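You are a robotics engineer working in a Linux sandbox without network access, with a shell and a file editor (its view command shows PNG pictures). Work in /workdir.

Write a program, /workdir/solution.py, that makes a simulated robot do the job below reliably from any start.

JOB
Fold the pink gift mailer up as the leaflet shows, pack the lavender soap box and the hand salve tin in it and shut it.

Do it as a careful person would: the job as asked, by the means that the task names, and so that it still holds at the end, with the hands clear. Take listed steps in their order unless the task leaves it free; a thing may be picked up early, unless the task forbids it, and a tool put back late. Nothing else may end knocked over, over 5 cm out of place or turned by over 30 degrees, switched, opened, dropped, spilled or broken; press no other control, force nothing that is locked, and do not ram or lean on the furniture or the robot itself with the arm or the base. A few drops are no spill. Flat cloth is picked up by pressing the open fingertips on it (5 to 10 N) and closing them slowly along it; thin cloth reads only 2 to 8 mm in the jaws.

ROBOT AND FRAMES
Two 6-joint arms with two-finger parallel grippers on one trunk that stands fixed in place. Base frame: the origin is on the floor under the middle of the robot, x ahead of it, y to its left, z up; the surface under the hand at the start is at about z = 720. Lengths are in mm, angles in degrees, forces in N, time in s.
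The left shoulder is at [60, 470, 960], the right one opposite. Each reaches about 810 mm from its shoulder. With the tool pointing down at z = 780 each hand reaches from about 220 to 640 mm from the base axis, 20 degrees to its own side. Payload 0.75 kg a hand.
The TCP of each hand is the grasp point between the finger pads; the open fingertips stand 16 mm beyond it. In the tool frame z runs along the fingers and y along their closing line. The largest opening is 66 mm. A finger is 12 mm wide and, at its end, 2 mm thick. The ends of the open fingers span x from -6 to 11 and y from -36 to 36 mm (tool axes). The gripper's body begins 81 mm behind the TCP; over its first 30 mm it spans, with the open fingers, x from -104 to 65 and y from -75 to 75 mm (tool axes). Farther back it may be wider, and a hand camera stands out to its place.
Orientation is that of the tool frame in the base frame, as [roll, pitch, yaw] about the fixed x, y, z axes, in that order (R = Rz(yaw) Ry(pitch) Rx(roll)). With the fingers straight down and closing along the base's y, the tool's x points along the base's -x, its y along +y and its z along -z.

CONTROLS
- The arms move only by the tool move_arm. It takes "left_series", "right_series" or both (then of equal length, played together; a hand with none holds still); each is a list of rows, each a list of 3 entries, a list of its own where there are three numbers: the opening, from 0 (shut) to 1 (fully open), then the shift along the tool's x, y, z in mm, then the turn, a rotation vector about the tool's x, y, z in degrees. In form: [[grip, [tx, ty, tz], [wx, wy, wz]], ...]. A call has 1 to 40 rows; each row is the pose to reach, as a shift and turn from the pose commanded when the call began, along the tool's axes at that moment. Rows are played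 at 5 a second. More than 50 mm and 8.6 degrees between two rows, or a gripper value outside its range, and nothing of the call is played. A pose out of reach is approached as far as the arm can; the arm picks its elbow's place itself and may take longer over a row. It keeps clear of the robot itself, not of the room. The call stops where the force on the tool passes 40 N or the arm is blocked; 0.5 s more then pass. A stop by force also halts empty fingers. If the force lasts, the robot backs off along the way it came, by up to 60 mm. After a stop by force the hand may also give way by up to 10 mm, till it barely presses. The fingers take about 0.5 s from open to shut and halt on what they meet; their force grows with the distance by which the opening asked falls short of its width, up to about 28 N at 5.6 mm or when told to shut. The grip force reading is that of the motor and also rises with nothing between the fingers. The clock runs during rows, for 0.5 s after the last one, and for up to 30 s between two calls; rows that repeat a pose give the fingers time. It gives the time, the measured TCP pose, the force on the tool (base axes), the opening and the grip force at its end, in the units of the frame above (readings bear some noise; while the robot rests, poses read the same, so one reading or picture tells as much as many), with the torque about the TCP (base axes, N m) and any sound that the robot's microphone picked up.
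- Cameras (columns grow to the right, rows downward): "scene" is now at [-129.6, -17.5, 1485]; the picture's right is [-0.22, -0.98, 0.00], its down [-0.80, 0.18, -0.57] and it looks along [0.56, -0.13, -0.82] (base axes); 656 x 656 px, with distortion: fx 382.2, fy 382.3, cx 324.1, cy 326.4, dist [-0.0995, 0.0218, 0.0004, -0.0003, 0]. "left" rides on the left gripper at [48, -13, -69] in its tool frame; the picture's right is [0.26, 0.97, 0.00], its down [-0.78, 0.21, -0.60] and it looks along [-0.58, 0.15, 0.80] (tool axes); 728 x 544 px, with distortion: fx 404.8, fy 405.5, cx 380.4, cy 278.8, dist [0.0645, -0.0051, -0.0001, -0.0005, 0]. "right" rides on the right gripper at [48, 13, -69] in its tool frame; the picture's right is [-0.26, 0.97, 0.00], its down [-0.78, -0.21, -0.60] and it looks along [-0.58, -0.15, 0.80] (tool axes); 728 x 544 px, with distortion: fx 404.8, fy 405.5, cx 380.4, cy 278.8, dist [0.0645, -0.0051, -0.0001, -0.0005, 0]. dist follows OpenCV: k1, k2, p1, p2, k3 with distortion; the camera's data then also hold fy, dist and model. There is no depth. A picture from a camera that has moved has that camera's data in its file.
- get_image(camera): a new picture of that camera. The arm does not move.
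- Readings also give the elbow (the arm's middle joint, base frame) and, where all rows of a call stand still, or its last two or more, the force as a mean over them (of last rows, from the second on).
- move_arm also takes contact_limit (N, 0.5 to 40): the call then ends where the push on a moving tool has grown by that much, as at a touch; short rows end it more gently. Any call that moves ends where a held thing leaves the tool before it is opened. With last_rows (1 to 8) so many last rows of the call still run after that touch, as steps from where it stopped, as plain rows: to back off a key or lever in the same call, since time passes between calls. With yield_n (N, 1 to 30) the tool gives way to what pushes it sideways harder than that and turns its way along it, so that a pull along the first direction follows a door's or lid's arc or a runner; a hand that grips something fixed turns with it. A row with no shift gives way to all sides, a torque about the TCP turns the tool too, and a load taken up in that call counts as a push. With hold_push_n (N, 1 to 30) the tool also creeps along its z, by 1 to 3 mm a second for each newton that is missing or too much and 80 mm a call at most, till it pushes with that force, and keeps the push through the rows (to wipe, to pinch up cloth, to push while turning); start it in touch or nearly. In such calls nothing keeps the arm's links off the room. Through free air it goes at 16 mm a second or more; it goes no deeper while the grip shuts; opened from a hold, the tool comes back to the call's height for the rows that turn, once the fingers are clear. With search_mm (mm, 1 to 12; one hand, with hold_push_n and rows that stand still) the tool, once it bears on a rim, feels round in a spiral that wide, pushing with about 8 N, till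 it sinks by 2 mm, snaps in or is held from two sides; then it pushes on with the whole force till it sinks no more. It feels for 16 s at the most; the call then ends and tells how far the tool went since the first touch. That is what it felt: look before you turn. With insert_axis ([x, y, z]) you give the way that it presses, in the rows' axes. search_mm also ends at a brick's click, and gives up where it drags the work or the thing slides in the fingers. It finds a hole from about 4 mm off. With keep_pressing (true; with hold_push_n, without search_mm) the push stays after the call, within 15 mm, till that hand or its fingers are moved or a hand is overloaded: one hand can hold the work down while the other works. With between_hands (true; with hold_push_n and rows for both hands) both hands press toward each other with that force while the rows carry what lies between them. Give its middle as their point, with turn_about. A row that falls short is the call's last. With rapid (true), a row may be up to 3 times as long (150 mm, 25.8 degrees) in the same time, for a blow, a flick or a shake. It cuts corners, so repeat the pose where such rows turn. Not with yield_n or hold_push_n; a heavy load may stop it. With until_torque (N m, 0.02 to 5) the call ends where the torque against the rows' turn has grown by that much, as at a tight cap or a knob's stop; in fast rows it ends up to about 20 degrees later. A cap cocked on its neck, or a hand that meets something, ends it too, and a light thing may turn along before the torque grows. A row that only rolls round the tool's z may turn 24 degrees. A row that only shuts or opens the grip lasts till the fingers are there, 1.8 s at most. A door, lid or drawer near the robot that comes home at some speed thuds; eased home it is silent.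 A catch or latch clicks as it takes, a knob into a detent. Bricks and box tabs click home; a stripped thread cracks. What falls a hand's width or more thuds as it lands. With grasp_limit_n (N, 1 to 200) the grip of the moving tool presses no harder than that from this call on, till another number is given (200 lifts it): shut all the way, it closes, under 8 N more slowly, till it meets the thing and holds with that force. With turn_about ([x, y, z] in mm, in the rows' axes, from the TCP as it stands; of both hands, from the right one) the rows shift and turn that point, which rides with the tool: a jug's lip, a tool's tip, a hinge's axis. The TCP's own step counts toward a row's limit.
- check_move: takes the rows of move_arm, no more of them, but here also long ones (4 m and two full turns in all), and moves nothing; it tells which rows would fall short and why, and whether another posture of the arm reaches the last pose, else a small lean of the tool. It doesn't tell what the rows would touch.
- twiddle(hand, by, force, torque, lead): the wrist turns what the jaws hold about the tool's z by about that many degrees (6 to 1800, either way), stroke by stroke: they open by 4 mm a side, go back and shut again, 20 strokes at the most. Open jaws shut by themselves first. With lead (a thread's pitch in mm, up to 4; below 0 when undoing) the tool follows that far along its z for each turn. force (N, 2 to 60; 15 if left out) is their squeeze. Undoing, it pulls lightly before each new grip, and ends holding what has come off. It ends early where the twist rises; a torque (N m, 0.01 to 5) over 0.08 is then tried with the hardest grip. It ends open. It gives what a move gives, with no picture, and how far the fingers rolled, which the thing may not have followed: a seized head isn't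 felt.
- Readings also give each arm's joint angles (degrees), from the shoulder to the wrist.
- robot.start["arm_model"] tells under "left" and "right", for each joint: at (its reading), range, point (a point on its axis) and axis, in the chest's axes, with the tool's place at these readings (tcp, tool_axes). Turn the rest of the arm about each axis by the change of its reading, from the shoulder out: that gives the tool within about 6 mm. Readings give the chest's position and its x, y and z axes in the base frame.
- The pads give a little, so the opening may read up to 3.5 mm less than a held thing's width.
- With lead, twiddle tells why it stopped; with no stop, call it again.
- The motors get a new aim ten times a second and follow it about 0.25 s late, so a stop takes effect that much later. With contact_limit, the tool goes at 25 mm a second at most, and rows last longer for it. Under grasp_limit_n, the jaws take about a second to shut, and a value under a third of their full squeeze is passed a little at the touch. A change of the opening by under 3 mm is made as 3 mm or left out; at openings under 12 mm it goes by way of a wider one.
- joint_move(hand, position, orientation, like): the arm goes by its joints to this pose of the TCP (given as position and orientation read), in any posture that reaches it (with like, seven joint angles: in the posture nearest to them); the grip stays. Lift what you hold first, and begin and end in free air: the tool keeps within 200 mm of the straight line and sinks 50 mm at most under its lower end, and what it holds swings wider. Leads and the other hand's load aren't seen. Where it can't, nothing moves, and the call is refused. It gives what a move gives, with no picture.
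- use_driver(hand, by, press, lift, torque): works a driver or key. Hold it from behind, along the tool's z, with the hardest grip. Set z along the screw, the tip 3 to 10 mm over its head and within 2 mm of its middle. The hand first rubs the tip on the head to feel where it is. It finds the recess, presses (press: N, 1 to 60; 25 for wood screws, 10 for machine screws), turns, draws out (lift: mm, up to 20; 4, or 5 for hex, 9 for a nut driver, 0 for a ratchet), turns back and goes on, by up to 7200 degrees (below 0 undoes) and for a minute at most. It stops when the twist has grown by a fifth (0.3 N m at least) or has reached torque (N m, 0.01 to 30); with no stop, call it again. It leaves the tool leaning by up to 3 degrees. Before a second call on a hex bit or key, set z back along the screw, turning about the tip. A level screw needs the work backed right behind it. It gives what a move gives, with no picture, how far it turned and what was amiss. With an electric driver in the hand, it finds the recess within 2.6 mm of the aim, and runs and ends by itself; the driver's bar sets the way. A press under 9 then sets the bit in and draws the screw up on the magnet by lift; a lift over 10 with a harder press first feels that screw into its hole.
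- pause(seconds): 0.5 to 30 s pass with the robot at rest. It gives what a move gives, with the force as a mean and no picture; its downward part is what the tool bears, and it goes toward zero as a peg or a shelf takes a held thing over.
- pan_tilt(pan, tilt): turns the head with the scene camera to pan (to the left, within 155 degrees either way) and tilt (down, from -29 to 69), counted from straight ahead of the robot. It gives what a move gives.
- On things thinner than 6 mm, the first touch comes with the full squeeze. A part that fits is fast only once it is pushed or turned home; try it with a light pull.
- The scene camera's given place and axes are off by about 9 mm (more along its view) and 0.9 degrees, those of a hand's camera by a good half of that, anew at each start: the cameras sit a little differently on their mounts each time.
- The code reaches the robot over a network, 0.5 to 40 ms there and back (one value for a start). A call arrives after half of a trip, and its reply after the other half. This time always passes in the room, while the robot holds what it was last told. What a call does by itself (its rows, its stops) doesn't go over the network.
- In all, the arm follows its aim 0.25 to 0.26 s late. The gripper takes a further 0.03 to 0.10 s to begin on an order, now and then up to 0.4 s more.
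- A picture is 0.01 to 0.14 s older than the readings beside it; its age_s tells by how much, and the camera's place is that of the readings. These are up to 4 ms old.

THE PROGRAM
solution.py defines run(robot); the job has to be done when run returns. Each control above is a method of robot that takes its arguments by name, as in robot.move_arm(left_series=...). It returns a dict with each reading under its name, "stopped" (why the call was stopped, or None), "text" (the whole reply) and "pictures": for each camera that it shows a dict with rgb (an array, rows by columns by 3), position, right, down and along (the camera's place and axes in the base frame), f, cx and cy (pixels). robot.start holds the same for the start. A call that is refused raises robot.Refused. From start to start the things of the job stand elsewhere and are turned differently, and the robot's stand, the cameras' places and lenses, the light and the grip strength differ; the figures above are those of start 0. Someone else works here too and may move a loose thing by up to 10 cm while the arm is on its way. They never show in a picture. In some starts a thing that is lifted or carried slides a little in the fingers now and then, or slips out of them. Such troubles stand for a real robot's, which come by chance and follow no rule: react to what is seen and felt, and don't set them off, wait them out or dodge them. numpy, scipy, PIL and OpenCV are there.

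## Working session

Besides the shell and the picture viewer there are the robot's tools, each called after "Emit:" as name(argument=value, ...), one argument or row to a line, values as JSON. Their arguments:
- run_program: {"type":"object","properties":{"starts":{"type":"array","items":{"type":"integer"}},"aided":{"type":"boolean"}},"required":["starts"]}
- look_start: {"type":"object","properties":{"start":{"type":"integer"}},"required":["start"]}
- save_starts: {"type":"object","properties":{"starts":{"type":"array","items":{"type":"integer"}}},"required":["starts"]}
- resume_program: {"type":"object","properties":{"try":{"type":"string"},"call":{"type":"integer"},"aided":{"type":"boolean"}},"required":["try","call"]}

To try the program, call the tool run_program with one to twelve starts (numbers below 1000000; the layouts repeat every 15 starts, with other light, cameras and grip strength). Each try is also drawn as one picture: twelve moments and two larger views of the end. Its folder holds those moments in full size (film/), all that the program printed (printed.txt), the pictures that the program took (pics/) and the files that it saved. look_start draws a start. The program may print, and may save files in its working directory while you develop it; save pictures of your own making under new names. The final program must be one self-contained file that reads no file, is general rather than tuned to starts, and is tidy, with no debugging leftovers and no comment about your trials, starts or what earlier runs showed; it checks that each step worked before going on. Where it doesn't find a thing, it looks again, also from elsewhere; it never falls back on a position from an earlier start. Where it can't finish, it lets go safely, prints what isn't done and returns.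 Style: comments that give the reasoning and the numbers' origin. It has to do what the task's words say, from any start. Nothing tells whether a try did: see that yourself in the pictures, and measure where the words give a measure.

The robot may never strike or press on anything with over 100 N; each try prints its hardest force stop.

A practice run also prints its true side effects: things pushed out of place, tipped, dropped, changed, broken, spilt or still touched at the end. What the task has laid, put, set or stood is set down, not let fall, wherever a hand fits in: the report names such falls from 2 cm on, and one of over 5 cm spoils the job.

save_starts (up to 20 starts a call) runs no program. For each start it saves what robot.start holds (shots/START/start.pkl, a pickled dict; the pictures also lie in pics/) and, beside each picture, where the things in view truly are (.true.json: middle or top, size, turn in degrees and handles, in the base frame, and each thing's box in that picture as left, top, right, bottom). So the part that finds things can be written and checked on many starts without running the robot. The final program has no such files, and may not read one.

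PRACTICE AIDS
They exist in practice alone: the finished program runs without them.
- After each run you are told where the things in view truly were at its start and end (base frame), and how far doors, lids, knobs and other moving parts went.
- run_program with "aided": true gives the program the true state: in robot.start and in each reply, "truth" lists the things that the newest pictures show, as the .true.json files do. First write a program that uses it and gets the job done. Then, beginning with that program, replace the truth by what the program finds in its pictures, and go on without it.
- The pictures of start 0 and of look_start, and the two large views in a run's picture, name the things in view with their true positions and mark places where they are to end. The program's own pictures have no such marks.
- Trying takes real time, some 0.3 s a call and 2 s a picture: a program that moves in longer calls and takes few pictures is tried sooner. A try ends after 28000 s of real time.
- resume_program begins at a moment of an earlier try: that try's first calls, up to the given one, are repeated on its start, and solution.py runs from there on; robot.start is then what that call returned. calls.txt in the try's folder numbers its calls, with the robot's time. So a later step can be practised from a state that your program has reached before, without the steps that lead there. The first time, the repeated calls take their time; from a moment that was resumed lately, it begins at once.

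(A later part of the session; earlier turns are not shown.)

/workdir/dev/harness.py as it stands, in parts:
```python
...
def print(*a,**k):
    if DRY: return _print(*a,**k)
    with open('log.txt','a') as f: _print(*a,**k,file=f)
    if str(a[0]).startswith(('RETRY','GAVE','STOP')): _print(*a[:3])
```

```bash
cd /workdir && cat dev/geo.py dev/dry.py dev/e46.py; ls runs | tail -20; cat runs/081_start4/log.txt
```

```text
from scipy.spatial import ConvexHull
def _box(x,y,z): return np.array([(a,b,c) for a in x for b in y for c in z],float)
def pieces(width):
    """convex pieces of the gripper, tool frame relative to TIP"""
    out={}
    for s in (1,-1):
        h=width/2
        out['f+' if s>0 else 'f-']=np.array([(x,s*(h+y),z) for x,y,z in [(-3,0,16),(9,0,16),(-3,2,16),(9,2,16),(-27,4,-50),(30,4,-50),(-27,30,-50),(30,30,-50),(-27,4,-78),(30,4,-78),(-27,36,-78),(30,36,-78)]],float)
    out['rail']=_box((-37,32),(-75,75),(-78,-102)); out['d405']=np.array([(x,y,z) for y in(-30,30) for x,z in((-118,-120),(-95,-94),(-65,-115),(-75,-140),(-20,-125),(-20,-140))],float)
    out['cube']=_box((40,66),(-25,25),(-74,-97)); out['wrist']=_box((-30,35),(-35,35),(-102,-215))
    return {k:v-TIP for k,v in out.items()}
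_H={}
def hulls(width):
    k=round(width)
    if k not in _H: _H[k]={n:(P,ConvexHull(P).equations,ConvexHull(P).simplices) for n,P in pieces(k).items()}
    return _H[k]
def _grid(o):
    o=np.float32(o); P=[(u,v) for u in np.arange(o[:,0].min(),o[:,0].max(),4) for v in np.arange(o[:,1].min(),o[:,1].max(),4) if cv2.pointPolygonTest(o,(float(u),float(v)),False)>=0]
    P+=[a+(b-a)*t for a,b in zip(o,np.roll(o,-1,0)) for t in np.arange(0,1,2/np.linalg.norm(b-a))]
    return np.column_stack([np.array(P),np.full(len(P),CARD/2)])
GRID={n:_grid(p[3]) for n,p in PANELS.items()}
def clash(m,tip,R,width,margin=0,other=None):
    out=[]
    for n,G in GRID.items():
        A,t=m.frame(n); P=(G@A.T+t-tip)@R
        for k,(V,E,_) in hulls(width).items():
            d=(P@E[:,:3].T+E[:,3]).max(1).min()-CARD/2
            if d<margin: out.append(f'{k}/{n}:{d:.0f}')
    for k,(V,E,_) in hulls(width).items():
        W=V@R.T+tip
        if W[:,2].min()-TABLE<margin: out.append(f'{k}/table:{W[:,2].min()-TABLE:.0f}')
        if other:
            S=np.concatenate([W+(np.roll(W,i,0)-W)*t for i in range(1,len(W)//2+1) for t in(0,.25,.5,.75)])
            for k2,(V2,E2,_) in hulls(other[2]).items():
                d=(((S-other[0])@other[1])@E2[:,:3].T+E2[:,3]).max(1).min()
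                if d<20: out.append(f'{k}/OTHER {k2}:{d:.0f}')
    return out
def draw(m,hands,eye=(0.5,-1,0.6),size=420,scale=1.05):
    e=m.R@unit(eye); r=unit(np.cross(Z,e)); u=np.cross(e,r); c=m.at(0,0,70); im=np.full((size,size,3),235,np.uint8); zb=np.full((size,size),-1e9); yy,xx=np.mgrid[:size,:size]
    def poly(P,col,edge):
        Q=np.column_stack([size/2+scale*(P-c)@r,size/2-scale*(P-c)@u,(P-c)@e]); n=np.cross(Q[1]-Q[0],Q[-1]-Q[0])
        if abs(n[2])<1e-6: return
        k=np.zeros((size,size),np.uint8); cv2.fillPoly(k,[np.int32(Q[:,:2].round())],1)
        if edge: cv2.polylines(k,[np.int32(Q[:,:2].round())],True,2)
        z=np.clip(Q[0,2]-(n[0]*(xx-Q[0,0])+n[1]*(yy-Q[0,1]))/n[2],Q[:,2].min(),Q[:,2].max()); ok=(k>0)&(z>zb-.5); zb[ok]=z[ok]
        sh=.55+.45*abs(unit(np.cross(P[1]-P[0],P[-1]-P[0]))@unit([.3,.5,1])); im[ok]=np.array(col)*sh; im[ok&(k==2)]=(60,40,90)
    for n,p in PANELS.items(): poly(np.array([m.on(n,*q,CARD/2) for q in p[3]]),(200,170,255),True)
    for (tip,R,w),col in zip(hands,((200,140,90),(110,170,110))):
        for V,E,S in hulls(w).values():
            for s in S: poly(V[s]@R.T+tip,col,False)
    return im
"""Kinematic dry run of solution.py (resume builds only): checks reach and row limits."""
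import runpy,pickle,os,sys,numpy as np
from scipy.spatial.transform import Rotation
g=runpy.run_path('/workdir/solution.py'); os.makedirs('/tmp/dry',exist_ok=True); os.chdir('/tmp/dry')
G=g['run'].__globals__; G['DRY']=True
for k in ('BAND','BAND_LOADED','SAG','GIVE'): G[k]=G[k]*0
g=G
st=pickle.load(open('/workdir/shots/12/start.pkl','rb'))
class Fake:
    class Refused(Exception): pass
    def __init__(s):
        n,_,arms=pickle.loads(g['RESUME']); s.arms={}; s.t=0; s.hold=0
        for d in arms:
            a=g['Arm'].__new__(g['Arm']); a.bearing=np.zeros(3); a.__dict__.update(d); s.arms[a.name]=a
        s.start=s.reply()
    def reply(s):
        r=dict(stopped=None,text='time',pictures=st['pictures'],time=s.t,truth=[])
        for n,a in s.arms.items():
            p,R=a.nominal(a.q); r[n+'_position']=p; r[n+'_orientation']=Rotation.from_matrix(R).as_euler('xyz',degrees=True)
            r[n+'_joint angles']=np.insert(a.q,2,0); r[n+'_gripper_width']=round(max(66*a.grip,s.hold),1); r[n+'_wrist_force']=[0,0,0]; r[n+'_finger_force']=0; r[n+'_wrist_torque']=[0,0,0]
        return r
    def move_arm(s,**kw):
        s.hold={8:50,200:0}.get(kw.get('grasp_limit_n'),s.hold)
        for n,a in s.arms.items():
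            if n+'_series' not in kw: continue
            p0,R0=a.command; last=(p0,R0); worst=tight=None
            where=lambda:[f'{x.name}:{x.lineno}' for x in __import__('traceback').extract_stack() if 'solution' in x.filename and x.name not in('send','play','go','call','both','run','attempt')]
            for grip,t,w in kw[n+'_series']:
                p,R=p0+R0@np.array(t),R0@g['rot'](w)
                assert g['rows_for'](last,(p,R),50,8.6)==1,'row too long'
                q=a.solve(p,R,a.q); last=(p,R)
                if np.abs(q-a.q).max()>25: print('  DRY big joint step',n,(q-a.q).round(),q.round(),where())
                a.way=np.clip(a.way+(q-a.q)/.125,-1,1); a.q=q+g['SAG']*a.torques(q,np.zeros(3))[0]; a.grip=grip
                tip,A=a.pose()
                if not g['clear_of_deck'](tip,A): print('  DRY deck',n,tip.round(),where())
                low=(tip+(g['BODY']-g['TIP'])@A.T)[:,2].min()
                B=tip+(g['BODY']-g['TIP'])@A.T; B=B[(B[:,1]<-262)&(B[:,0]>265)&(B[:,0]<475)]
                if len(B) and B[:,2].min()<752 and (worst is None or B[:,2].min()<worst[2]): worst=B[B[:,2].argmin()].round()
                mg=np.minimum(q-g['LOW'],g['HIGH']-q)
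                if mg.min()<1 and (tight is None or mg.min()<tight[0]): tight=mg.min().round(1),q.round()
                if low<724: print('  DRY body low',n,low.round(),tip.round(),where())
            where=lambda:[f'{x.name}:{x.lineno}' for x in __import__('traceback').extract_stack() if 'solution' in x.filename and x.name not in('send','play','go','call','both','run','ask','attempt')]
            if worst is not None: print('  DRY tray',n,worst,where())
            if tight is not None: print('  DRY tight',n,*tight,where())
            a.command=last; k=len(kw[n+'_series'])
        s.t+=.5+.2*k
        return s.reply()
    def get_image(s,camera): return s.reply()
    def pause(s,seconds): return s.reply()
    def pan_tilt(s,**kw): return s.reply()
    def joint_move(s,hand,position,orientation,like=None):
        a=s.arms[hand]; a.command=(np.array(position),Rotation.from_euler('xyz',orientation,degrees=True).as_matrix()); a.q=a.solve(*a.command,a.q if like is None else np.delete(like,2)); return s.reply()
if '-q' in sys.argv: g['run'].__globals__['T']=lambda *a,**k:None
f=Fake()
P=G['Packer']; G['check']=lambda *a:None; P.update=lambda j,*a:j.mailer.folds; P.scene=lambda j:None; P.look=lambda j,a:j
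gifts={'purple':(G['vec'](*eval(os.environ.get('SOAP','311,-372')),723),float(os.environ.get('YAW',-88))),'green':(G['vec'](*eval(os.environ.get('TIN','404,-375')),723),0)}
G['find_gift']=lambda v,g:gifts[g.colour]; G['likeliest']=lambda v,m,c:m.folded(c[-1]); _put=P.put_in
def put(j,g,h): j.right.width=50; _put(j,g,h); gifts[g.colour]=(j.mailer.at(g.slot,-5,3),0)
P.put_in=put; _b=G['begin']
def b(r):
    j=_b(r); j.done=getattr(j,'done',1); j.clicks=0
    if 'AT' in os.environ: j.mailer=j.mailer.moved(eval(os.environ['AT']))
    return j
G['begin']=b; _sw=P.by_joints
def sw(j,arm,*a,**k):
    rows=_sw(j,arm,*a,**k); o=j.other(arm); bad=set()
    for tip,R,grip,_ in rows: bad|=set(G['clash'](j.mailer,tip,R,66*grip,8,(*o.pose(),o.width)))
    if bad: print('  DRY swing',arm.name,sorted(bad)[:6],[f'{x.name}:{x.lineno}' for x in __import__('traceback').extract_stack() if 'solution' in x.filename and x.name not in('reach','swing','attempt','run')])
    return rows
P.by_joints=sw
if 'MC' in os.environ:
    import io,contextlib,collections,traceback
    fails={}; G['mark']=lambda *a:None; P.by_joints=_sw; G['T']=lambda *a,**k:None
    n0=int(os.environ['MC'])
    for seed in range(n0,n0+int(os.environ.get('N',20))):
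        rng=np.random.default_rng(seed); f=Fake(); j=b(f); U=lambda *s:rng.uniform(-1,1,len(s))*s
        gifts.update(purple=(G['vec'](*(U(25,38)+(323,-382)),723),rng.uniform(0,180)),green=(G['vec'](*(U(22,48)+(412,-355)),723),0))
        for a in j.arms: a.errors=rng.normal(size=17)*G['ERROR_SIZES']*np.r_[1,1,1,1,1,2,np.ones(11)]; a.goal=a.pose(); f.arms[a.name].errors=a.errors
        j.mailer=j.mailer.moved(U(28,38,38)+(327,-15,-91)); _d=P.drag
        def drag(j,place): _d(j,place); j.mailer=j.mailer.moved(place+U(5.6,5.6,3.4))
        P.drag=drag; _h=P.hold_wall
        def hw(j,a,p): _h(j,a,p); j.mailer=j.mailer.moved(j.mailer.place+U(8,8,4))
        P.hold_wall=hw; _c=P.close_side
        def cs(j,a): _c(j,a); j.mailer=j.mailer.moved(j.mailer.place+U(8,8,4))
        P.close_side=cs; out=io.StringIO()
        for name,step,*args in G['steps_of'](j)[1:]:
            try:
                with contextlib.redirect_stdout(out): step(*args)
            except G['Failed'] as e:
                tb=e.__traceback__; w=[f'{x.name}:{x.lineno}' for x in traceback.extract_tb(tb)][1:-1]
                while tb.tb_next: tb=tb.tb_next
                l=tb.tb_frame.f_locals; a=l.get('arm',l.get('self')); q=a.solve(l['tip']-l['R']@G['TIP'],l['R'],l.get('near',1)) if 'R' in l else None
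                print(seed,name,e,w,j.mailer.place,q,a.errors[:6]); break
        for l in out.getvalue().split('\n'):
            if 'DRY' in l: fails.setdefault(' '.join(l.split()[1:3])+' '+l[l.index("['"):],[]).append(' '.join(l[:l.index("['")].split()[3:]))
        P.drag=_d; P.hold_wall=_h; P.close_side=_c
    for k,v in sorted(fails.items()): print(len(v),k.replace("'",''),min(v))
    sys.exit()
try: g['run'](f)
except G['Failed'] as e:
    import traceback; print('FAILED',e,[(x.name,x.lineno) for x in traceback.extract_tb(e.__traceback__)][1:-2]); tb=e.__traceback__
    while tb.tb_next: tb=tb.tb_next
    l=tb.tb_frame.f_locals
    if 'near' in l and 'tip' in l: a=l.get('arm',l['self']); print('near',l['near'],'solve',a.solve(l['tip']-l['R']@G['TIP'],l['R'],l['near'] if l['near'] is not None else 1))
    sys.exit()
if 1: print('dry ok, time',round(f.t))
def run(robot):
    j=begin(robot); arm,other=j.right,j.left; j.withdraw()
    j.update({"right outer, right top, right inner": SIDE_FOLDS})
    j.start_side(arm); mark(j,'started')
    at=lambda *s:j.side_stop(arm,*s)
    arc = [at(93.2 + r * cos(a), r * sin(a), 50, opening, (-1, 0.4)) for a, r, opening in ((20, 118, 0), (32, 115, 0), (45, 112, 0), (60, 110, 0), (75, 108, 10), (88, 104, 25))]
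    j.play({arm: j.reach(arm, *at(232, 8, 37)[:3], 40 * Z)})
    j.go(arm, at(230, 2, 37), at(220, 2, 37, 0, (-2.5, 0)), at(218, 10, 40, 0, (-2.5, 0.4)), at(215, 23, 45, 0, (-2, 0.4)), step=4); T(j,'under',arm)
    for k,s in enumerate(arc+[at(78, 95, 55, 40), at(68, 84, 56, 48), at(65,78,55,52), at(62, 72, 54, 56)]):
        j.go(arm,s,step=8); T(j,f'arc {k}',arm)
067_start0
067_start3
068_start0
068_start3
069_start0
070_start0
071_start0
072_start0
073_start0
074_start0
075_start0
076_start0
077_start0
078_start0
079_start0
080_start0
080_start1
080_start4
080_start6
081_start4
   see [380.6  14.9 -88.3] 0.97 {'back': 73, 'right outer': 0, 'right top': 4, 'right inner': 4} err [-0.5  0.4  0. ]
   see [403.3  15.2 -89.6] 0.99 {'back': 73} err [-0.8  0.7 -0. ]
   see [403.5  15.3 -89.6] 0.98 {'back': 73} err [-0.6  0.8 -0. ]
[217] nipped: F=83 B=73 tuck=-1 rfe=83 rbe=79 lfe=83 lbe=80 rI=9 | off [0.8 0.6] 0.0 | r miss [0 1 0] F [ 1 1 14] w 66 f-/right outer:0 f-/right top:0 f+/right inner:-1 f+/table:1
[218] tilted: rT=9 rI=34 | off [0.8 0.6] 0.0 | r miss [0 1 1] F [ 3 -1 15] w 62 f-/right back ear:-4 f-/right front ear:-6 f-/right outer:0 f-/right top:0 f+/right inner:-2
   see [403.3  14.7 -89.3] 0.99 {'back': 73} err [-0.4  0.4 -0. ]
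MARK started call 229 t 547.2
[231] under: rO=2 rT=7 rI=27 | off [0.4 0.4] 0.0 | r miss [-4 -2 2] F [ 1 2 -2] w 0 f+/right inner:-0
[232] arc 0: rO=8 rT=8 rI=29 | off [0.4 0.4] 0.0 | r miss [-2 -2 1] F [ 0 1 -2] w 0 f+/right inner:-1
[233] arc 1: rO=16 rT=10 rI=31 | off [0.4 0.4] 0.0 | r miss [-1 -1 -0] F [ 1 -1 -3] w 0 f+/right inner:-1
[234] arc 2: rO=28 rI=32 | off [0.4 0.4] 0.0 | r miss [ 0 -1 -0] F [ 1 -1 -2] w 0 f+/right inner:-1 f-/right inner:1
[235] arc 3: rO=45 rI=30 | off [0.4 0.4] 0.0 | r miss [-1 -0 0] F [-1 3 -3] w 0 f+/right inner:0 f-/right inner:0
[236] arc 4: rO=64 rT=9 rI=29 | off [0.4 0.4] 0.0 | r miss [-3 -2 0] F [-1 2 -2] w 10 f+/right inner:0
[237] arc 5: rbe=85 rO=78 rT=8 rI=27 | off [0.4 0.4] 0.0 | r miss [-2 -3 0] F [ 2 -2 2] w 25 f+/right inner:0
[238] arc 6: rbe=89 rO=90 | off [0.4 0.4] 0.0 | r miss [0 1 1] F [ 2 -2 2] w 40 f+/right inner:-0
[239] arc 7: rbe=91 rT=15 rI=39 | off [0.4 0.4] 0.0 | r miss [0 3 5] F [ 2 -2 5] w 48 f-/right front ear:-2 f-/right outer:0 f+/right inner:-0
[240] arc 8: rO=91 rI=53 | off [0.4 0.4] 0.0 | r miss [-1 3 4] F [ 3 -3 5] w 53 f-/right front ear:-2 f-/right outer:0 f+/right inner:0
[241] arc 9: rbe=92 rI=67 | off [0.4 0.4] 0.0 | r miss [-0 3 3] F [4 0 4] w 57 f-/right front ear:-1 f-/right outer:0 f+/right inner:0
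```

```bash
cd /workdir && cat runs/080_start0/log.txt; echo; cat runs/080_start4/log.txt
```

```text
calibrated 13 13 [0.2 0.3 0.3 0.2 0.2 0.1 0.4 0.5 0.5 0.2 0.7 0.3 0.3] [ 1.1 -0.1 -0.5 -1.4 -2.3  0.8 -0.7 -1.3  0.3  0.2  0.4  4.6 -3.5 -8.9  0.2 -0.3 -0. ] [ 0.3  0.1 -0.3 -3.2  1.1 -4.2  0.7  1.3  1.2 -0.2  0.2 -3.1 -5.3  8.1 -0.1 -0.2 -0.1]
[35] DONE finding the mailer: | off [0. 0.] 0.0
MARK cal call 35 t 48.1
   see [ 315.1  -10.4 -114.3] 0.99 {'back': 0, 'right back ear': 0} err [-0. -0. -0.]
   see [301.1  17.3 -91. ] 1.00 {'back': 0} err [ 0.5 -0.2  0.1]
   see [301.   17.5 -91.1] 1.00 {'back': 0} err [ 0.6  0.  -0. ]
[49] nipped: rbe=1 | off [-0.2 -0.6] 0.1 | r miss [1 0 0] F [-1 2 12] w 65 f+/back:0 f-/right back ear:-1
[50] tilted: rbe=38 | off [-0.2 -0.6] 0.1 | r miss [ 0 -0 -1] F [ 3 -2 15] w 61 f+/back:0 f-/right back ear:-2
   see [301.5  17.2 -90.9] 0.99 {'back': 0, 'right back ear': 11} err [1.  0.  0.1]
   see [353.8   9.2 -93.9] 0.99 {'back': 0} err [ 0.6 -0.7 -0.1]
MARK moved call 60 t 120.8
   see [354.5   8.6 -93.9] 1.00 {'back': 0} err [ 0.5 -0.5  0.2]
[67] under: rbe=23 | off [-0.4 -0.5] -0.2 | r miss [-5 -3 0] F [ 2 -1 -2] w 33 f-/right back ear:-1
[69] pinched: B=5 lid=-6 rbe=50 | off [-0.4 -0.3] 0.7 | r miss [ 0 2 -4] F [-6 6 -2] w 5 f+/right back ear:-2 f-/right back ear:0 | l miss [ 1 0 -0] F [ 2 -0 14] w 0
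[74] rolled: B=140 lid=-1 rbe=-44 lfe=1 lbe=-6 | off [ 10.7 -11.6] 7.4 | r miss [ 6 10 1] F [ 2 3 -3] w 2 f+/right back ear:-1 f-/right back ear:1
[75] pressed: lbe=-10 | off [ 10.9 -11.8] 7.2 | r miss [ 6 9 -1] F [ 6 -0 17] w 2 f+/right back ear:-0 f-/right back ear:-0
   see [342.1  -1.9 -86.5] 0.96 {'back': 83} err [ 0.  -0.8  0.1]
[82] DONE the back wall: F=1 B=82 rbe=0 lbe=-1 rO=1 | off [-0.8 0. ] -0.1
MARK back call 82 t 178.4
   see [341.8  -2.  -86.6] 0.96 {'back': 83, 'front': 5} err [-0.3 -0.8  0.1]
   see [407.   15.  -89.6] 0.93 {'back': 80} err [-0.5 -1.3  0.2]
   see [407.   15.1 -89.6] 0.93 {'back': 80} err [-0.4 -1.3  0.1]
[96] nipped: B=79 rfe=1 rO=0 | off [-1.1 0.4] -0.2 | r miss [1 0 0] F [ 1 -2 13] w 66 f+/floor:0 f-/front:-2
[97] tilted: F=36 | off [-1.2 0.3] -0.1 | r miss [ 1 0 -0] F [ 5 -6 17] w 63 f+/floor:0 f-/front:-2
[102] 48: F=33 lO=-1 lT=8 | off [-2.4 1.2] 0.1 tilt 7 z 741.0 | r miss [-4 -7 -1] F [-2 -2 -4] w 66 f-/front:1 | l miss [-0 1 -0] F [ 1 -0 19] w 66
[105] pressed: F=149 rfe=-29 lfe=-29 lO=-0 lT=1 | off [-1.4 1.9] 0.4 | r miss [-1 0 2] F [-1 -1 15] w 31 f-/front:-0
   see [408.6  14.4 -89.1] 0.94 {'back': 80, 'front': 91} err [-0.3 -1.5  0. ]
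[109] DONE the front wall: F=88 tuck=-1 rfe=-13 lfe=-13 | off [-1.5 0.3] -0.0
MARK front call 109 t 255.8
   see [408.7  14.4 -89.1] 0.94 {'back': 80, 'right back ear': -1, 'right front ear': -13} err [-0.2 -1.5  0.1]
   see [408.9  14.2 -89.1] 0.94 {'back': 80} err [-0.2 -1.4 -0. ]
[116] right back ear: B=74 rbe=156 | off [-1.3 0.1] -0.1 | r miss [3 2 1] F [ 2 -3 2] w 0 f+/right back ear:0
   see [409.1  13.9 -89. ] 0.93 {'back': 75} err [ 0.3 -1.7  0.2]
[120] right front ear: F=82 rfe=160 rbe=79 | off [-1.6 -0.1] -0.2 | r miss [-2 -6 -0] F [1 2 1] w 0
   see [408.9  13.5 -88.8] 0.94 {'back': 75, 'right back ear': 81, 'right front ear': 85} err [ 0.1 -2.   0.4]
[124] DONE the right ears: rfe=82 | off [-2. -0.] -0.4
MARK rears call 124 t 283.0
   see [409.   13.6 -88.9] 0.95 {'back': 74, 'left back ear': -2, 'left front ear': -12} err [ 0.2 -2.   0.3]
   see [409.4  14.2 -88.8] 0.95 {'back': 74} err [ 0.2 -2.1  0.1]
[131] left back ear: lbe=161 | off [-2.1 -0.1] -0.2 | l miss [-1 2 -0] F [-1 -3 2] w 0 f-/left back ear:-0
   see [409.6  14.3 -88.9] 0.95 {'back': 75} err [ 0.4 -1.9 -0. ]
[135] left front ear: lfe=160 lbe=81 | off [-2. -0.4] -0.1 | l miss [ 2 -4 0] F [-1 2 -0] w 0 f+/left front ear:1
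   see [409.4  14.7 -88.9] 0.96 {'back': 74, 'left back ear': 83, 'left front ear': 85} err [ 0.3 -1.6 -0. ]
[139] DONE the left ears: lfe=82 | off [-1.6 -0.2] 0.0
MARK lears call 139 t 318.8
   see [409.4  14.6 -88.9] 0.96 {'back': 74, 'right outer': 0, 'right top': -1, 'right inner': 0} err [ 0.2 -1.6 -0. ]
   see [409.5  14.8 -89. ] 0.95 {'back': 74} err [ 0.4 -1.8 -0.1]
[148] nipped: | off [-1.8 -0.3] 0.1 | r miss [ 1 -1 0] F [ 0 0 13] w 66 f-/right outer:1 f-/right top:-0 f+/right inner:0 f+/table:1
[149] tilted: rfe=85 rT=11 rI=23 | off [-1.8 -0.3] 0.1 | r miss [ 1 -2 0] F [ 5 -5 17] w 64 f-/right back ear:-3 f-/right front ear:-6 f-/right outer:1 f-/right top:-0 f+/right inner:-0 f-/right inner:1
   see [409.5  14.5 -88.8] 0.96 {'back': 74} err [ 0.3 -1.8  0.2]
[161] under: rfe=82 rT=9 rI=20 | off [-2. -0.3] -0.2 | r miss [-0 -1 1] F [ 3 3 -2] w 0 f+/right inner:0
[163] astride: rfe=90 rbe=95 rO=90 rT=46 rI=30 | off [-2. -0.3] -0.2 | r miss [-1 2 5] F [ 2 -1 5] w 57
[167] ear held: F=92 lfe=90 rT=48 | off [-2.8 0. ] -0.4 | l miss [-1 -3 0] F [-4 -5 9] w 2 f+/left front ear:-1 f-/left front ear:0
[171] ear held: B=86 rbe=90 lfe=82 lbe=73 rT=50 rI=29 | off [-2.7 1.8] -1.3 | l miss [-5 5 0] F [-1 3 10] w 2 f+/left back ear:-1 f-/left back ear:0 f-/left front ear:-2
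[172] curl 22: F=91 rO=89 rT=98 rI=59 | off [-3.1 1.5] -1.0 | r miss [-1 3 4] F [ 2 -2 4] w 28 f+/right inner:-1
MARK curlright call 172 t 413.4
[174] squeezed: rT=70 rI=110 lO=2 | off [ 0.4 -1.3] -1.5 tilt 2 z 724.0 | r miss [ 0 -0 2] F [-5 2 -3] w 8 f-/right outer:-0 f+/right top:0 f+/right inner:-1
MARK sqright call 174 t 417.7
   MSG 176 heard: click, click
[176] slid: lfe=80 lbe=71 rT=80 rI=100 lO=1 | off [ 1.2 -3.1] -1.7 | r miss [ 2 -2 -1] F [ 0 -2 10] w 9 f-/right outer:1 f+/right top:0 f+/right inner:-1
[179] seated: rT=88 rI=91 | off [ 1.2 -3.3] -1.9 | r miss [ 1 -1 -1] F [-4 5 15] w 0 f+/right top:-1 f-/right top:-1 f+/right inner:-1 f-/right inner:-1
   see [404.9  11.6 -90. ] 0.89 {'back': 87, 'right outer': 88, 'right top': 92, 'right inner': 90} err [-0.3 -0.7 -0.4]
[184] DONE the right wall: B=87 lfe=82 | off [-0.7 0.3] 0.4
MARK right call 184 t 437.2
   see [404.9  11.6 -90. ] 0.90 {'back': 87, 'left outer': 0, 'left top': 1, 'left inner': 1} err [-0.3 -0.7 -0.4]
   see [404.4   9.3 -89.7] 0.90 {'back': 88} err [ 0.1 -0.6 -0. ]
   see [404.3  13.6 -90.6] 0.85 {'back': 88} err [ 0.1 -1.3  0.2]
[195] nipped: rO=90 lI=1 | off [-1.5 -0.1] -0.2 | l miss [-4 1 1] F [-2 -2 15] w 62 f+/left top:1 f+/left inner:1 f-/left inner:-1
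[196] tilted: lbe=74 lT=5 lI=28 | off [-1.5 -0.1] -0.2 | l miss [-3 1 1] F [-6 -4 18] w 61 f+/left back ear:-5 f+/left front ear:-4 f+/left top:0 f-/left inner:-1
   see [404.4  14.4 -90.9] 0.90 {'back': 88} err [ 0.2 -1.3 -0.1]
[204] under: B=88 lbe=76 lO=2 lT=7 lI=22 | off [-0.7 -0.2] 0.1 | l miss [ 3 -0 4] F [-2 2 -2] w 0 f-/left inner:-2
[206] astride: F=89 B=87 lfe=90 lbe=90 lO=90 lT=40 lI=40 | off [-0.7 0.1] -0.1 | l miss [0 3 4] F [-3 -1 6] w 57 f+/left outer:1
[209] curl 22: B=88 lO=89 lT=98 lI=58 | off [ 1.6 -0.2] 0.1 | l miss [2 1 2] F [-2 -2 3] w 28 f+/left outer:-0 f-/left inner:1
MARK curlleft call 209 t 502.2
   MSG 210 stopped in row 9 (left hand): the held thing left the tool; the commanded pose is now the measured one
[212] squeezed: lT=75 lI=105 | off [-1.9 -3.1] -0.3 | l miss [-2 -2 -1] F [ 3 1 -4] w 8 f+/left outer:-1 f+/left top:0 f-/left inner:-0
MARK sqleft call 212 t 507.3
   MSG 214 heard: click, click
[214] slid: B=89 lO=90 lT=81 lI=99 | off [-2.9 -2.3] -0.1 | l miss [-3 -1 -2] F [-2 -3 11] w 9 f+/left outer:-0 f-/left inner:-0
[217] seated: lI=98 | off [-30.9 -4. ] 1.7 | l miss [-15 -13 -23] F [ 1 -0 2] w 0 f+/left top:-2 f+/left inner:-2
   see [401.4  44.4 -89.1] 0.86 {'back': 89, 'left outer': 89, 'left top': 92, 'left inner': 90} err [ 1.  -1.4  0.1]
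[221] DONE the left wall: | off [-1.4 -1. ] -0.1
MARK left call 221 t 524.0
   see [401.4  44.6 -89.2] 0.86 {'back': 89} err [ 0.9 -1.2 -0. ]
   see [401.5  44.9 -89. ] 0.82 {'back': 89} err [ 1.2 -1.6  0.1]
   see [387.2 -14.  -90.1] 0.91 {'back': 89} err [ 0.1 -0.9 -0.2]
   lavender soap box at u 405.9 v -86.8 skew 0.98
   lavender soap box shift 2.0 [ 300.6 -421.4  723. ] 103
[233] at: rT=87 rI=93 | off [-0.8 0. ] 0.0 | r miss [-1 2 -2] F [-0 -0 1] w 66
[234] gripped: | off [-0.8 0. ] 0.0 | r miss [-0 2 -2] F [-0 1 3] w 50
[235] over: | off [-0.8 0.1] 0.2 | r miss [-0 -3 -6] F [ 5 -3 0] w 50
[237] down: | off [-2.5 1. ] -0.0 | r miss [-4 1 3] F [ 8 -4 11] w 50 f+/left top:0 f+/left inner:0
   see [388.3 -12.2 -90.2] 0.92 {'back': 89} err [ 0.1 -0.6 -0.1]
RETRY 250 the lavender soap box is not to be seen [('pack', 1459), ('seek', 1382), ('check', 57)]
[250] failed: | off [-0.7 -0.1] 0.1
MARK fail1 call 250 t 566.8
   see [388.4 -12.1 -90.2] 0.91 {'back': 89} err [ 0.3 -0.7 -0.1]
RETRY 267 the lavender soap box is not to be seen [('pack', 1459), ('seek', 1382), ('check', 57)]
[267] failed: | off [-0.7 -0.2] 0.1
MARK fail2 call 267 t 582.0
   see [388.3 -12.2 -90.2] 0.93 {'back': 89} err [ 0.2 -0.8 -0.1]
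RETRY 284 the lavender soap box is not to be seen [('pack', 1459), ('seek', 1382), ('check', 57)]
[284] failed: | off [-0.8 -0.1] 0.1
MARK fail3 call 284 t 597.5
   see [388.3 -12.2 -90.2] 0.90 {'back': 89} err [ 0.1 -0.8 -0.1]
RETRY 301 the lavender soap box is not to be seen [('pack', 1459), ('seek', 1382), ('check', 57)]
[301] failed: | off [-0.8 -0.1] 0.1
MARK fail4 call 301 t 612.6
STOP the lavender soap box is not to be seen

calibrated 12 12 [1.6 0.5 0.3 0.3 0.2 0.2 1.8 0.7 0.2 0.3 0.9 0.1] [ 0.4 -0.4  0.2 -2.9  2.7  3.5  0.8 -1.1  0.9  0.4  0.3 -2.8  5.7  5.4 -0.2 -0.5 -0.2] [ 1.2 -0.7 -0.3 -1.  -0.8 -1.1 -0.8  1.1 -1.  -0.3  0.7  1.   5.3 -0.1 -0.3 -0.3 -0.1]
[33] DONE finding the mailer: | off [0. 0.] 0.0
MARK cal call 33 t 42.4
   see [ 339.5  -10.6 -121.4] 0.99 {'back': 0, 'right back ear': 0} err [ 0.  0. -0.]
   see [313.5  15.6 -96.4] 1.00 {'back': 0} err [ 0.1 -0.3 -0. ]
   see [302.8  18.6 -93.3] 1.00 {'back': 0} err [-0.3  0.  -0. ]
   see [302.8  18.6 -93.3] 1.00 {'back': 0} err [-0.2  0.1 -0.1]
[52] nipped: rbe=1 | off [0. 0.] -0.2 | r miss [ 1 -0 0] F [ 1 1 12] w 66 f+/back:-0 f-/right back ear:-1
[53] tilted: rbe=38 | off [0. 0.] -0.2 | r miss [ 0 0 -0] F [ 7 -1 15] w 61 f+/back:0 f-/right back ear:-2
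   see [303.2  18.1 -93.1] 0.99 {'back': 0, 'right back ear': 16} err [ 0.2 -0.5  0.2]
   see [353.8  10.7 -95. ] 0.99 {'back': 0} err [ 0.1  0.2 -0.1]
MARK moved call 63 t 125.3
   see [354.4   9.8 -94.9] 0.99 {'back': 0} err [-0.   0.3  0.2]
[70] under: rbe=24 | off [ 0.3 -0.2] -0.2 | r miss [-5 -3 1] F [ 2 -0 -2] w 33 f-/right back ear:-1
[72] pinched: B=6 lid=-7 rbe=50 | off [ 0.5 -0.1] 0.4 | r miss [-1 1 -4] F [-7 6 -8] w 5 f+/right back ear:0 f-/right back ear:-2 | l miss [ 2 -0 -0] F [ 3 1 13] w 0 f+/floor:1 f-/floor:1
[77] rolled: B=140 lid=-1 rbe=-45 lfe=1 lbe=-6 | off [11.1 -9.7] 6.3 | r miss [ 6 10 -1] F [ 2 4 -2] w 2 f+/right back ear:-1 f-/right back ear:0
[78] pressed: lbe=-10 | off [11.1 -9.7] 6.3 | r miss [ 7 9 -2] F [ 5 -1 16] w 2 f+/right back ear:-0 f-/right back ear:-1
   see [343.8   0.6 -88.5] 0.97 {'back': 83} err [-0.   0.1 -0.1]
[85] DONE the back wall: F=1 B=82 rbe=0 lbe=-1 | off [0.1 0. ] 0.1
MARK back call 85 t 183.2
   see [343.8   0.6 -88.6] 0.96 {'back': 83, 'front': 3} err [-0.1  0.1 -0.1]
   see [405.9  14.7 -89.7] 0.98 {'back': 80} err [-0.9  0.8  0. ]
   see [405.9  14.8 -89.7] 0.97 {'back': 80} err [-0.9  0.9  0.1]
[99] nipped: B=79 | off [0.9 0.9] -0.1 | r miss [-1 1 1] F [-1 -0 11] w 66 f+/floor:1 f-/front:-2
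[100] tilted: F=0 | off [0.9 0.9] -0.1 | r miss [-0 7 -3] F [-1 -1 10] w 49 f+/floor:1
[105] 48: F=1 | off [0.7 2.1] 0.1 | r miss [2 7 4] F [ 0 -1 -3] w 66 | l miss [ 1 1 -0] F [ 1 -0 20] w 65 f+/left outer:1 f-/left outer:0 f+/left top:0 f-/left top:0
[108] pressed: | off [0.5 2.1] 0.3 | r miss [ 15 -1 -22] F [ 6 -1 8] w 32 f-/floor:-0
   see [407.6  14.8 -89.4] 0.94 {'back': 80, 'front': 2} err [-0.5  0.9  0.2]
RETRY 112 the front wall does not stand [('raise_front', 1145), ('check', 57)]
[112] failed: tuck=-1 | off [0.9 0.5] -0.2
MARK fail1 call 112 t 260.3
   see [407.7  14.7 -89.4] 0.92 {'back': 80, 'front': 2} err [-0.4  0.9  0.2]
   see [407.6  14.8 -89.4] 0.94 {'back': 80} err [-0.3  1.1  0.1]
[130] nipped: | off [1.1 0.4] -0.1 | r miss [0 0 1] F [ 1 -0 13] w 66 f+/floor:1 f-/front:-2
[131] tilted: F=35 | off [1.1 0.4] -0.1 | r miss [0 0 0] F [ 3 -5 17] w 63 f+/floor:1 f-/front:-1
[136] 48: F=32 lO=-2 lT=10 | off [-0.7 1.2] 0.1 tilt 8 z 745.0 | r miss [-6 -8 1] F [-4 -1 -4] w 66 | l miss [-1 1 -1] F [ 0 -4 20] w 66
[139] pressed: F=150 rfe=-34 lfe=-34 lO=-0 lT=0 | off [1.3 2.2] 0.1 | r miss [ 1 -1 -1] F [ 2 -1 16] w 31 f-/front:0
   see [409.   14.4 -89. ] 0.97 {'back': 80, 'front': 87} err [-1.1  0.9 -0. ]
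[143] DONE the front wall: F=89 rfe=-15 lfe=-15 | off [0.9 1.1] 0.0
MARK front call 143 t 336.0
   see [409.2  14.3 -89. ] 0.98 {'back': 80, 'right back ear': -1, 'right front ear': -13} err [-0.9  0.8  0. ]
   see [409.3  14.4 -88.9] 0.97 {'back': 79} err [-0.5  1.   0.3]
[150] right back ear: B=75 rbe=156 | off [0.9 0.6] -0.1 | r miss [1 1 1] F [ 2 -3 2] w 0 f+/right back ear:-0
   see [409.5  14.3 -88.9] 0.97 {'back': 75} err [-0.7  0.8  0.1]
[154] right front ear: F=82 rfe=163 rbe=79 | off [0.8 0.5] -0.2 | r miss [-2 -7 -0] F [ 0 0 -0] w 0 f-/right front ear:-0
   see [409.4  13.6 -88.7] 0.96 {'back': 75, 'right back ear': 81, 'right front ear': 85} err [-0.8  0.4  0.3]
[158] DONE the right ears: rfe=83 | off [0.4 0.7] -0.3
MARK rears call 158 t 362.8
   see [409.5  13.5 -88.7] 0.99 {'back': 75, 'left back ear': -2, 'left front ear': -14} err [-0.6  0.3  0.3]
   see [410.   13.6 -88.8] 0.98 {'back': 75} err [-0.6  0.6  0.1]
[165] left back ear: lbe=159 | off [0.5 0.6] -0.1 | l miss [-1 0 -0] F [-2 -3 2] w 0
   see [410.2  13.8 -88.9] 0.98 {'back': 75} err [-0.3  0.6  0.1]
[169] left front ear: F=83 lfe=163 lbe=80 | off [0.6 0.4] -0.1 | l miss [ 4 -6 -0] F [ 0 2 -0] w 0 f+/left front ear:0
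   see [410.1  14.  -88.9] 0.99 {'back': 75, 'left back ear': 82, 'left front ear': 85} err [-0.3  0.8  0.1]
[173] DONE the left ears: lfe=83 | off [0.8 0.3] -0.1
MARK lears call 173 t 398.7
   see [410.1  14.1 -89. ] 0.99 {'back': 74, 'right outer': 1, 'right top': 0, 'right inner': -1} err [-0.4  0.9  0. ]
   see [400.7  16.  -89.3] 0.98 {'back': 75} err [-0.1  0.9 -0. ]
   see [400.8  16.1 -89.3] 0.98 {'back': 75} err [ 0.1  0.9 -0. ]
[188] nipped: | off [0.9 0.3] 0.3 | r miss [2 1 0] F [ 1 -0 13] w 66 f-/right outer:0 f-/right top:0 f+/right inner:-2
[189] tilted: rT=11 rI=23 | off [0.9 0.3] 0.3 | r miss [1 1 1] F [ 4 -2 18] w 64 f-/right back ear:-5 f-/right front ear:-7 f-/right outer:0 f-/right top:0 f+/right inner:-2
RETRY 197 joint_move was refused: it found no way there; nothing moved [('roll_side', 1329), ('start_side', 1260), ('bend_wrist', 342), ('set_joints', 261), ('call', 254), ('ask', 249)]
[197] failed: rT=0 rI=8 | off [1.4 0.1] 0.2
MARK fail2 call 197 t 467.3
   see [380.6  14.9 -88.2] 0.98 {'back': 73, 'right outer': 0, 'right top': 4, 'right inner': 4} err [-0.5  0.4  0.1]
   see [404.1  15.3 -89.5] 0.99 {'back': 73} err [-0.4  0.8  0. ]
   see [404.3  15.2 -89.5] 0.99 {'back': 73} err [-0.2  0.7  0. ]
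[217] nipped: B=73 | off [0.7 0.2] -0.0 | r miss [0 0 0] F [-1 1 12] w 66 f-/right outer:0 f-/right top:0 f+/right inner:-1
[218] tilted: rT=9 rI=34 | off [0.7 0.2] -0.0 | r miss [0 1 0] F [ 5 -2 17] w 62 f-/right back ear:-4 f-/right front ear:-7 f-/right outer:0 f-/right top:0 f+/right inner:-2
   see [404.   15.3 -89.5] 0.99 {'back': 73} err [-0.6  0.8 -0. ]
[230] under: rO=2 rT=6 rI=26 | off [0.4 0.8] 0.1 | r miss [-3 -2 3] F [ 1 2 -2] w 0 f+/right inner:-1
[232] astride: rfe=94 rbe=92 rO=91 rT=17 rI=66 | off [0.4 0.8] 0.1 | r miss [-1 2 2] F [ 4 -2 4] w 57 f-/right outer:0 f+/right inner:0
[236] ear held: F=92 rfe=90 rbe=91 lfe=90 rI=70 | off [-1.1 1.1] -0.0 | l miss [-2 -2 -2] F [-4 -3 7] w 3 f-/left front ear:-2
[240] ear held: F=91 B=86 rbe=90 lfe=83 lbe=73 rT=15 rI=72 | off [-1.2 1.2] -1.2 | l miss [-4 4 -1] F [-0 3 5] w 2 f+/left back ear:1 f-/left back ear:-1 f-/left front ear:-1
[241] curl 22: rT=18 rI=137 | off [-1.5 0.6] -1.3 | r miss [-3 2 4] F [ 2 -1 3] w 27 f-/right outer:-1
MARK curlright call 241 t 582.5
   MSG 242 stopped in row 3 (right hand): the held thing left the tool; the commanded pose is now the measured one
[245] squeezed: lfe=82 lbe=71 rT=58 rI=122 lO=1 | off [ 3.7 -2.4] -1.3 tilt 2 z 724.0 | r miss [ 1 -1 -0] F [-5 3 -4] w 8 f-/right front ear:1 f-/right outer:-2 f-/right top:-1
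MARK sqright call 245 t 588.9
[247] slid: rT=60 rI=119 | off [ 3.5 -3.9] -1.4 | r miss [ 2 -2 -4] F [ 1 -2 8] w 9 f-/right outer:-1 f+/right inner:1
[250] seated: F=89 rfe=86 rbe=86 lbe=67 rO=51 rT=32 rI=88 | off [6.9 4.8] 3.3 | r miss [0 2 2] F [-4 5 17] w 0 f+/right inner:1 f-/right inner:1
   see [410.4  10.3 -86.6] 0.94 {'back': 82, 'right outer': 47, 'right top': 50, 'right inner': 59} err [-0.4  0.7  0.2]
RETRY 255 the right wall does not stand [('roll_side', 1346), ('check', 57)]
[255] failed: B=82 rbe=84 lbe=68 rI=74 | off [0.8 0.3] -0.2
MARK fail3 call 255 t 607.9
   see [410.3  10.1 -86.6] 0.94 {'back': 82, 'right outer': 47, 'right top': 50, 'right inner': 59} err [-0.5  0.6  0.3]
   press left h 8.7 slant -5.2 F [ 4.  -2.8  2. ]
   see [409.3  11.1 -86.6] 0.97 {'back': 83} err [0.5 0.4 0.3]
[268] astride: B=79 rbe=87 rO=81 rI=82 | off [-0.6 -0.5] -0.3 | r miss [1 1 0] F [ 3 -4 4] w 53 f-/right outer:0 f+/right inner:-1
[272] ear held: F=92 lfe=89 | off [-0.3 1.7] -0.6 | l miss [-2 8 8] F [-3 -4 6] w 3 f-/left front ear:-2
[276] ear held: F=90 B=92 rbe=89 lfe=83 lbe=75 rO=80 rI=84 | off [-0.6 3.6] -1.7 | l miss [ 0 12 12] F [-0 0 8] w 3 f+/left back ear:1 f-/left back ear:-1
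   MSG 277 stopped in row 8 (right hand): the held thing left the tool; the commanded pose is now the measured one
[279] curl 22: rO=88 rI=134 rW=12 | off [-3.6 6.7] -1.5 | r miss [-7 10 19] F [ 5 -5 18] w 35 f-/right front ear:-0 f-/right outer:-1 f-/right top:1
MARK curlright call 279 t 661.2
[281] squeezed: B=89 rbe=90 lbe=73 rO=90 rI=128 rW=5 | off [2.3 0.4] -1.5 | r miss [-1 4 9] F [-1 1 3] w 11 f-/right front ear:-2 f-/right outer:-1 f-/right top:-0 f+/right inner:-3
MARK sqright call 281 t 665.6
[283] squeezed again: lbe=72 rI=123 | off [ 5.8 -1. ] -1.3 tilt 1 z 724.0 | r miss [ 4 1 -2] F [-4 3 -3] w 8 f-/right front ear:-3 f-/right outer:-2 f-/right top:-1 f+/right inner:-6
[285] slid: lbe=71 rI=120 | off [ 5.5 -2.8] -2.0 | r miss [ 4 -1 -4] F [ 1 -1 7] w 9 f-/right front ear:-1 f-/right outer:-1 f+/right inner:-8
[288] seated: lid=-3 rbe=86 lbe=68 rO=51 rI=90 | off [8. 6.] 3.3 | r miss [1 1 2] F [-4 5 19] w 0
   see [418.    5.1 -82.9] 0.94 {'back': 82, 'right outer': 48, 'right top': 46, 'right inner': 63} err [-0.1  1.  -0. ]
RETRY 293 the right wall does not stand [('roll_side', 1346), ('check', 57)]
[293] failed: rI=81 | off [ 1. -0.1] 0.0
MARK fail4 call 293 t 688.8
STOP the right wall does not stand
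```

```bash
cd /workdir && ls runs/081_start4 runs/081_start4/film runs/081_start4/pics | head -80; cat runs/081_start4/calls.txt | tail -15 | cut -c1-200
```

```text
runs/081_start4:
calls.txt
film
film.png
log.txt
p203_scene.pkl
p203_scene.png
p208_scene.pkl
p208_scene.png
p212_scene.pkl
p212_scene.png
p229_scene.pkl
p229_scene.png
pics
printed.txt
solution.py
state_started.pk

runs/081_start4/film:
00_0s.png
01_24s.png
02_55s.png
03_87s.png
04_118s.png
05_156s.png
06_214s.png
07_274s.png
08_348s.png
09_438s.png
10_492s.png
11_564s.png

runs/081_start4/pics:
242_scene.json
242_scene.png
247_scene.json
247_scene.png
251_scene.json
251_scene.png
270_scene.json
270_scene.png
227 542.3 s joint_move
228 547.2 s move_arm
229 547.3 s get_image
230 549.0 s move_arm
231 552.0 s move_arm
232 553.1 s move_arm
233 554.4 s move_arm
234 555.8 s move_arm
235 557.1 s move_arm
236 558.2 s move_arm
237 559.3 s move_arm
238 560.6 s move_arm
239 561.7 s move_arm
240 562.8 s move_arm
241 564.0 s move_arm
```

View /workdir/runs/081_start4/film.png

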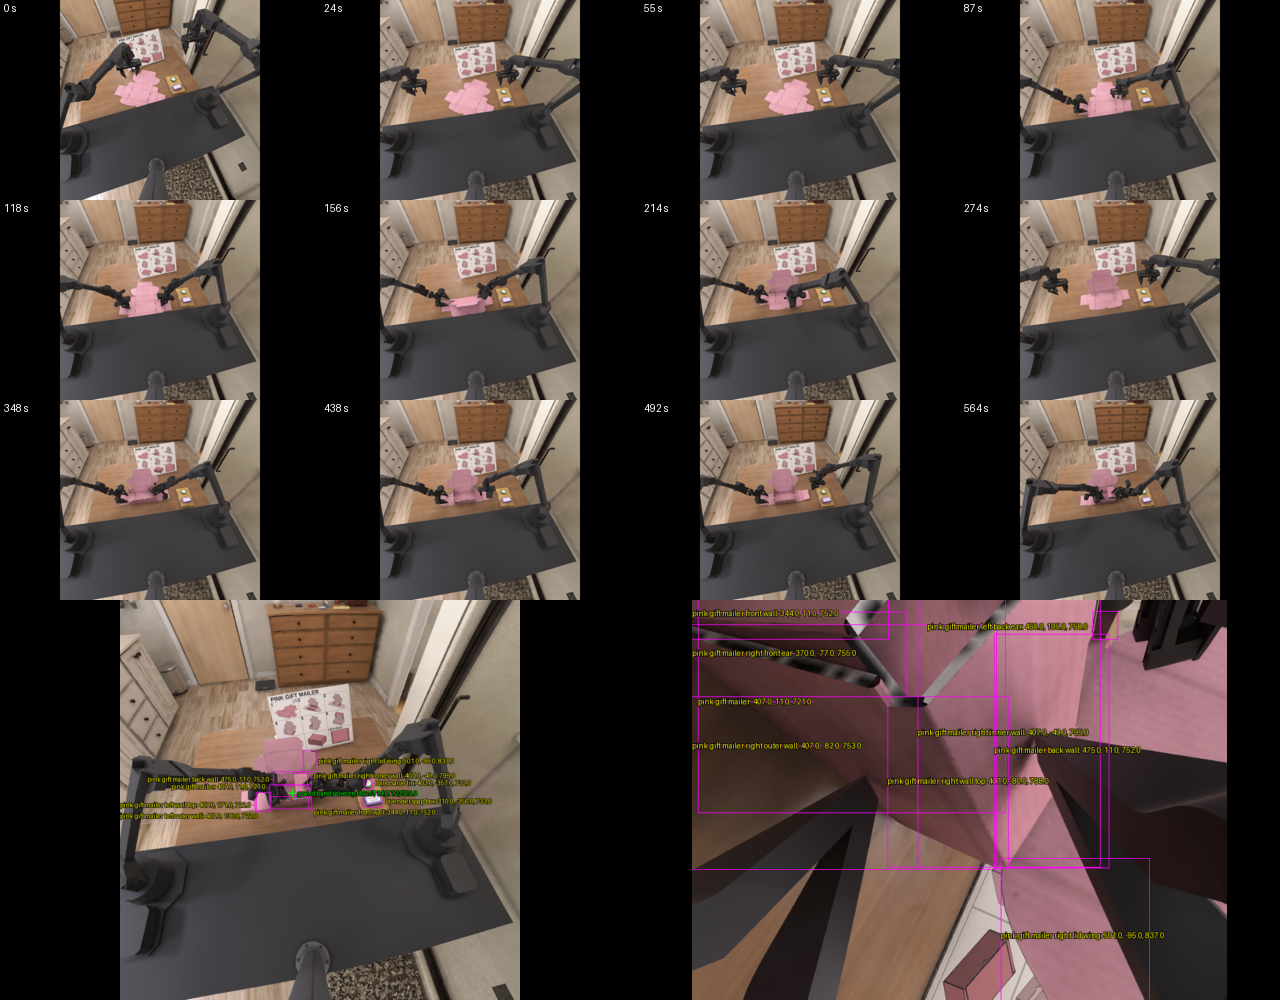

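```bash
cd /workdir && python3 -c "
import cv2
im=cv2.imread('runs/081_start4/film.png'); print(im.shape)
c=im[600:800,690:1050]; cv2.imwrite('/tmp/a.png',cv2.resize(c,None,fx=3,fy=3,interpolation=cv2.INTER_CUBIC))"
```

```text
(1000, 1280, 3)
```

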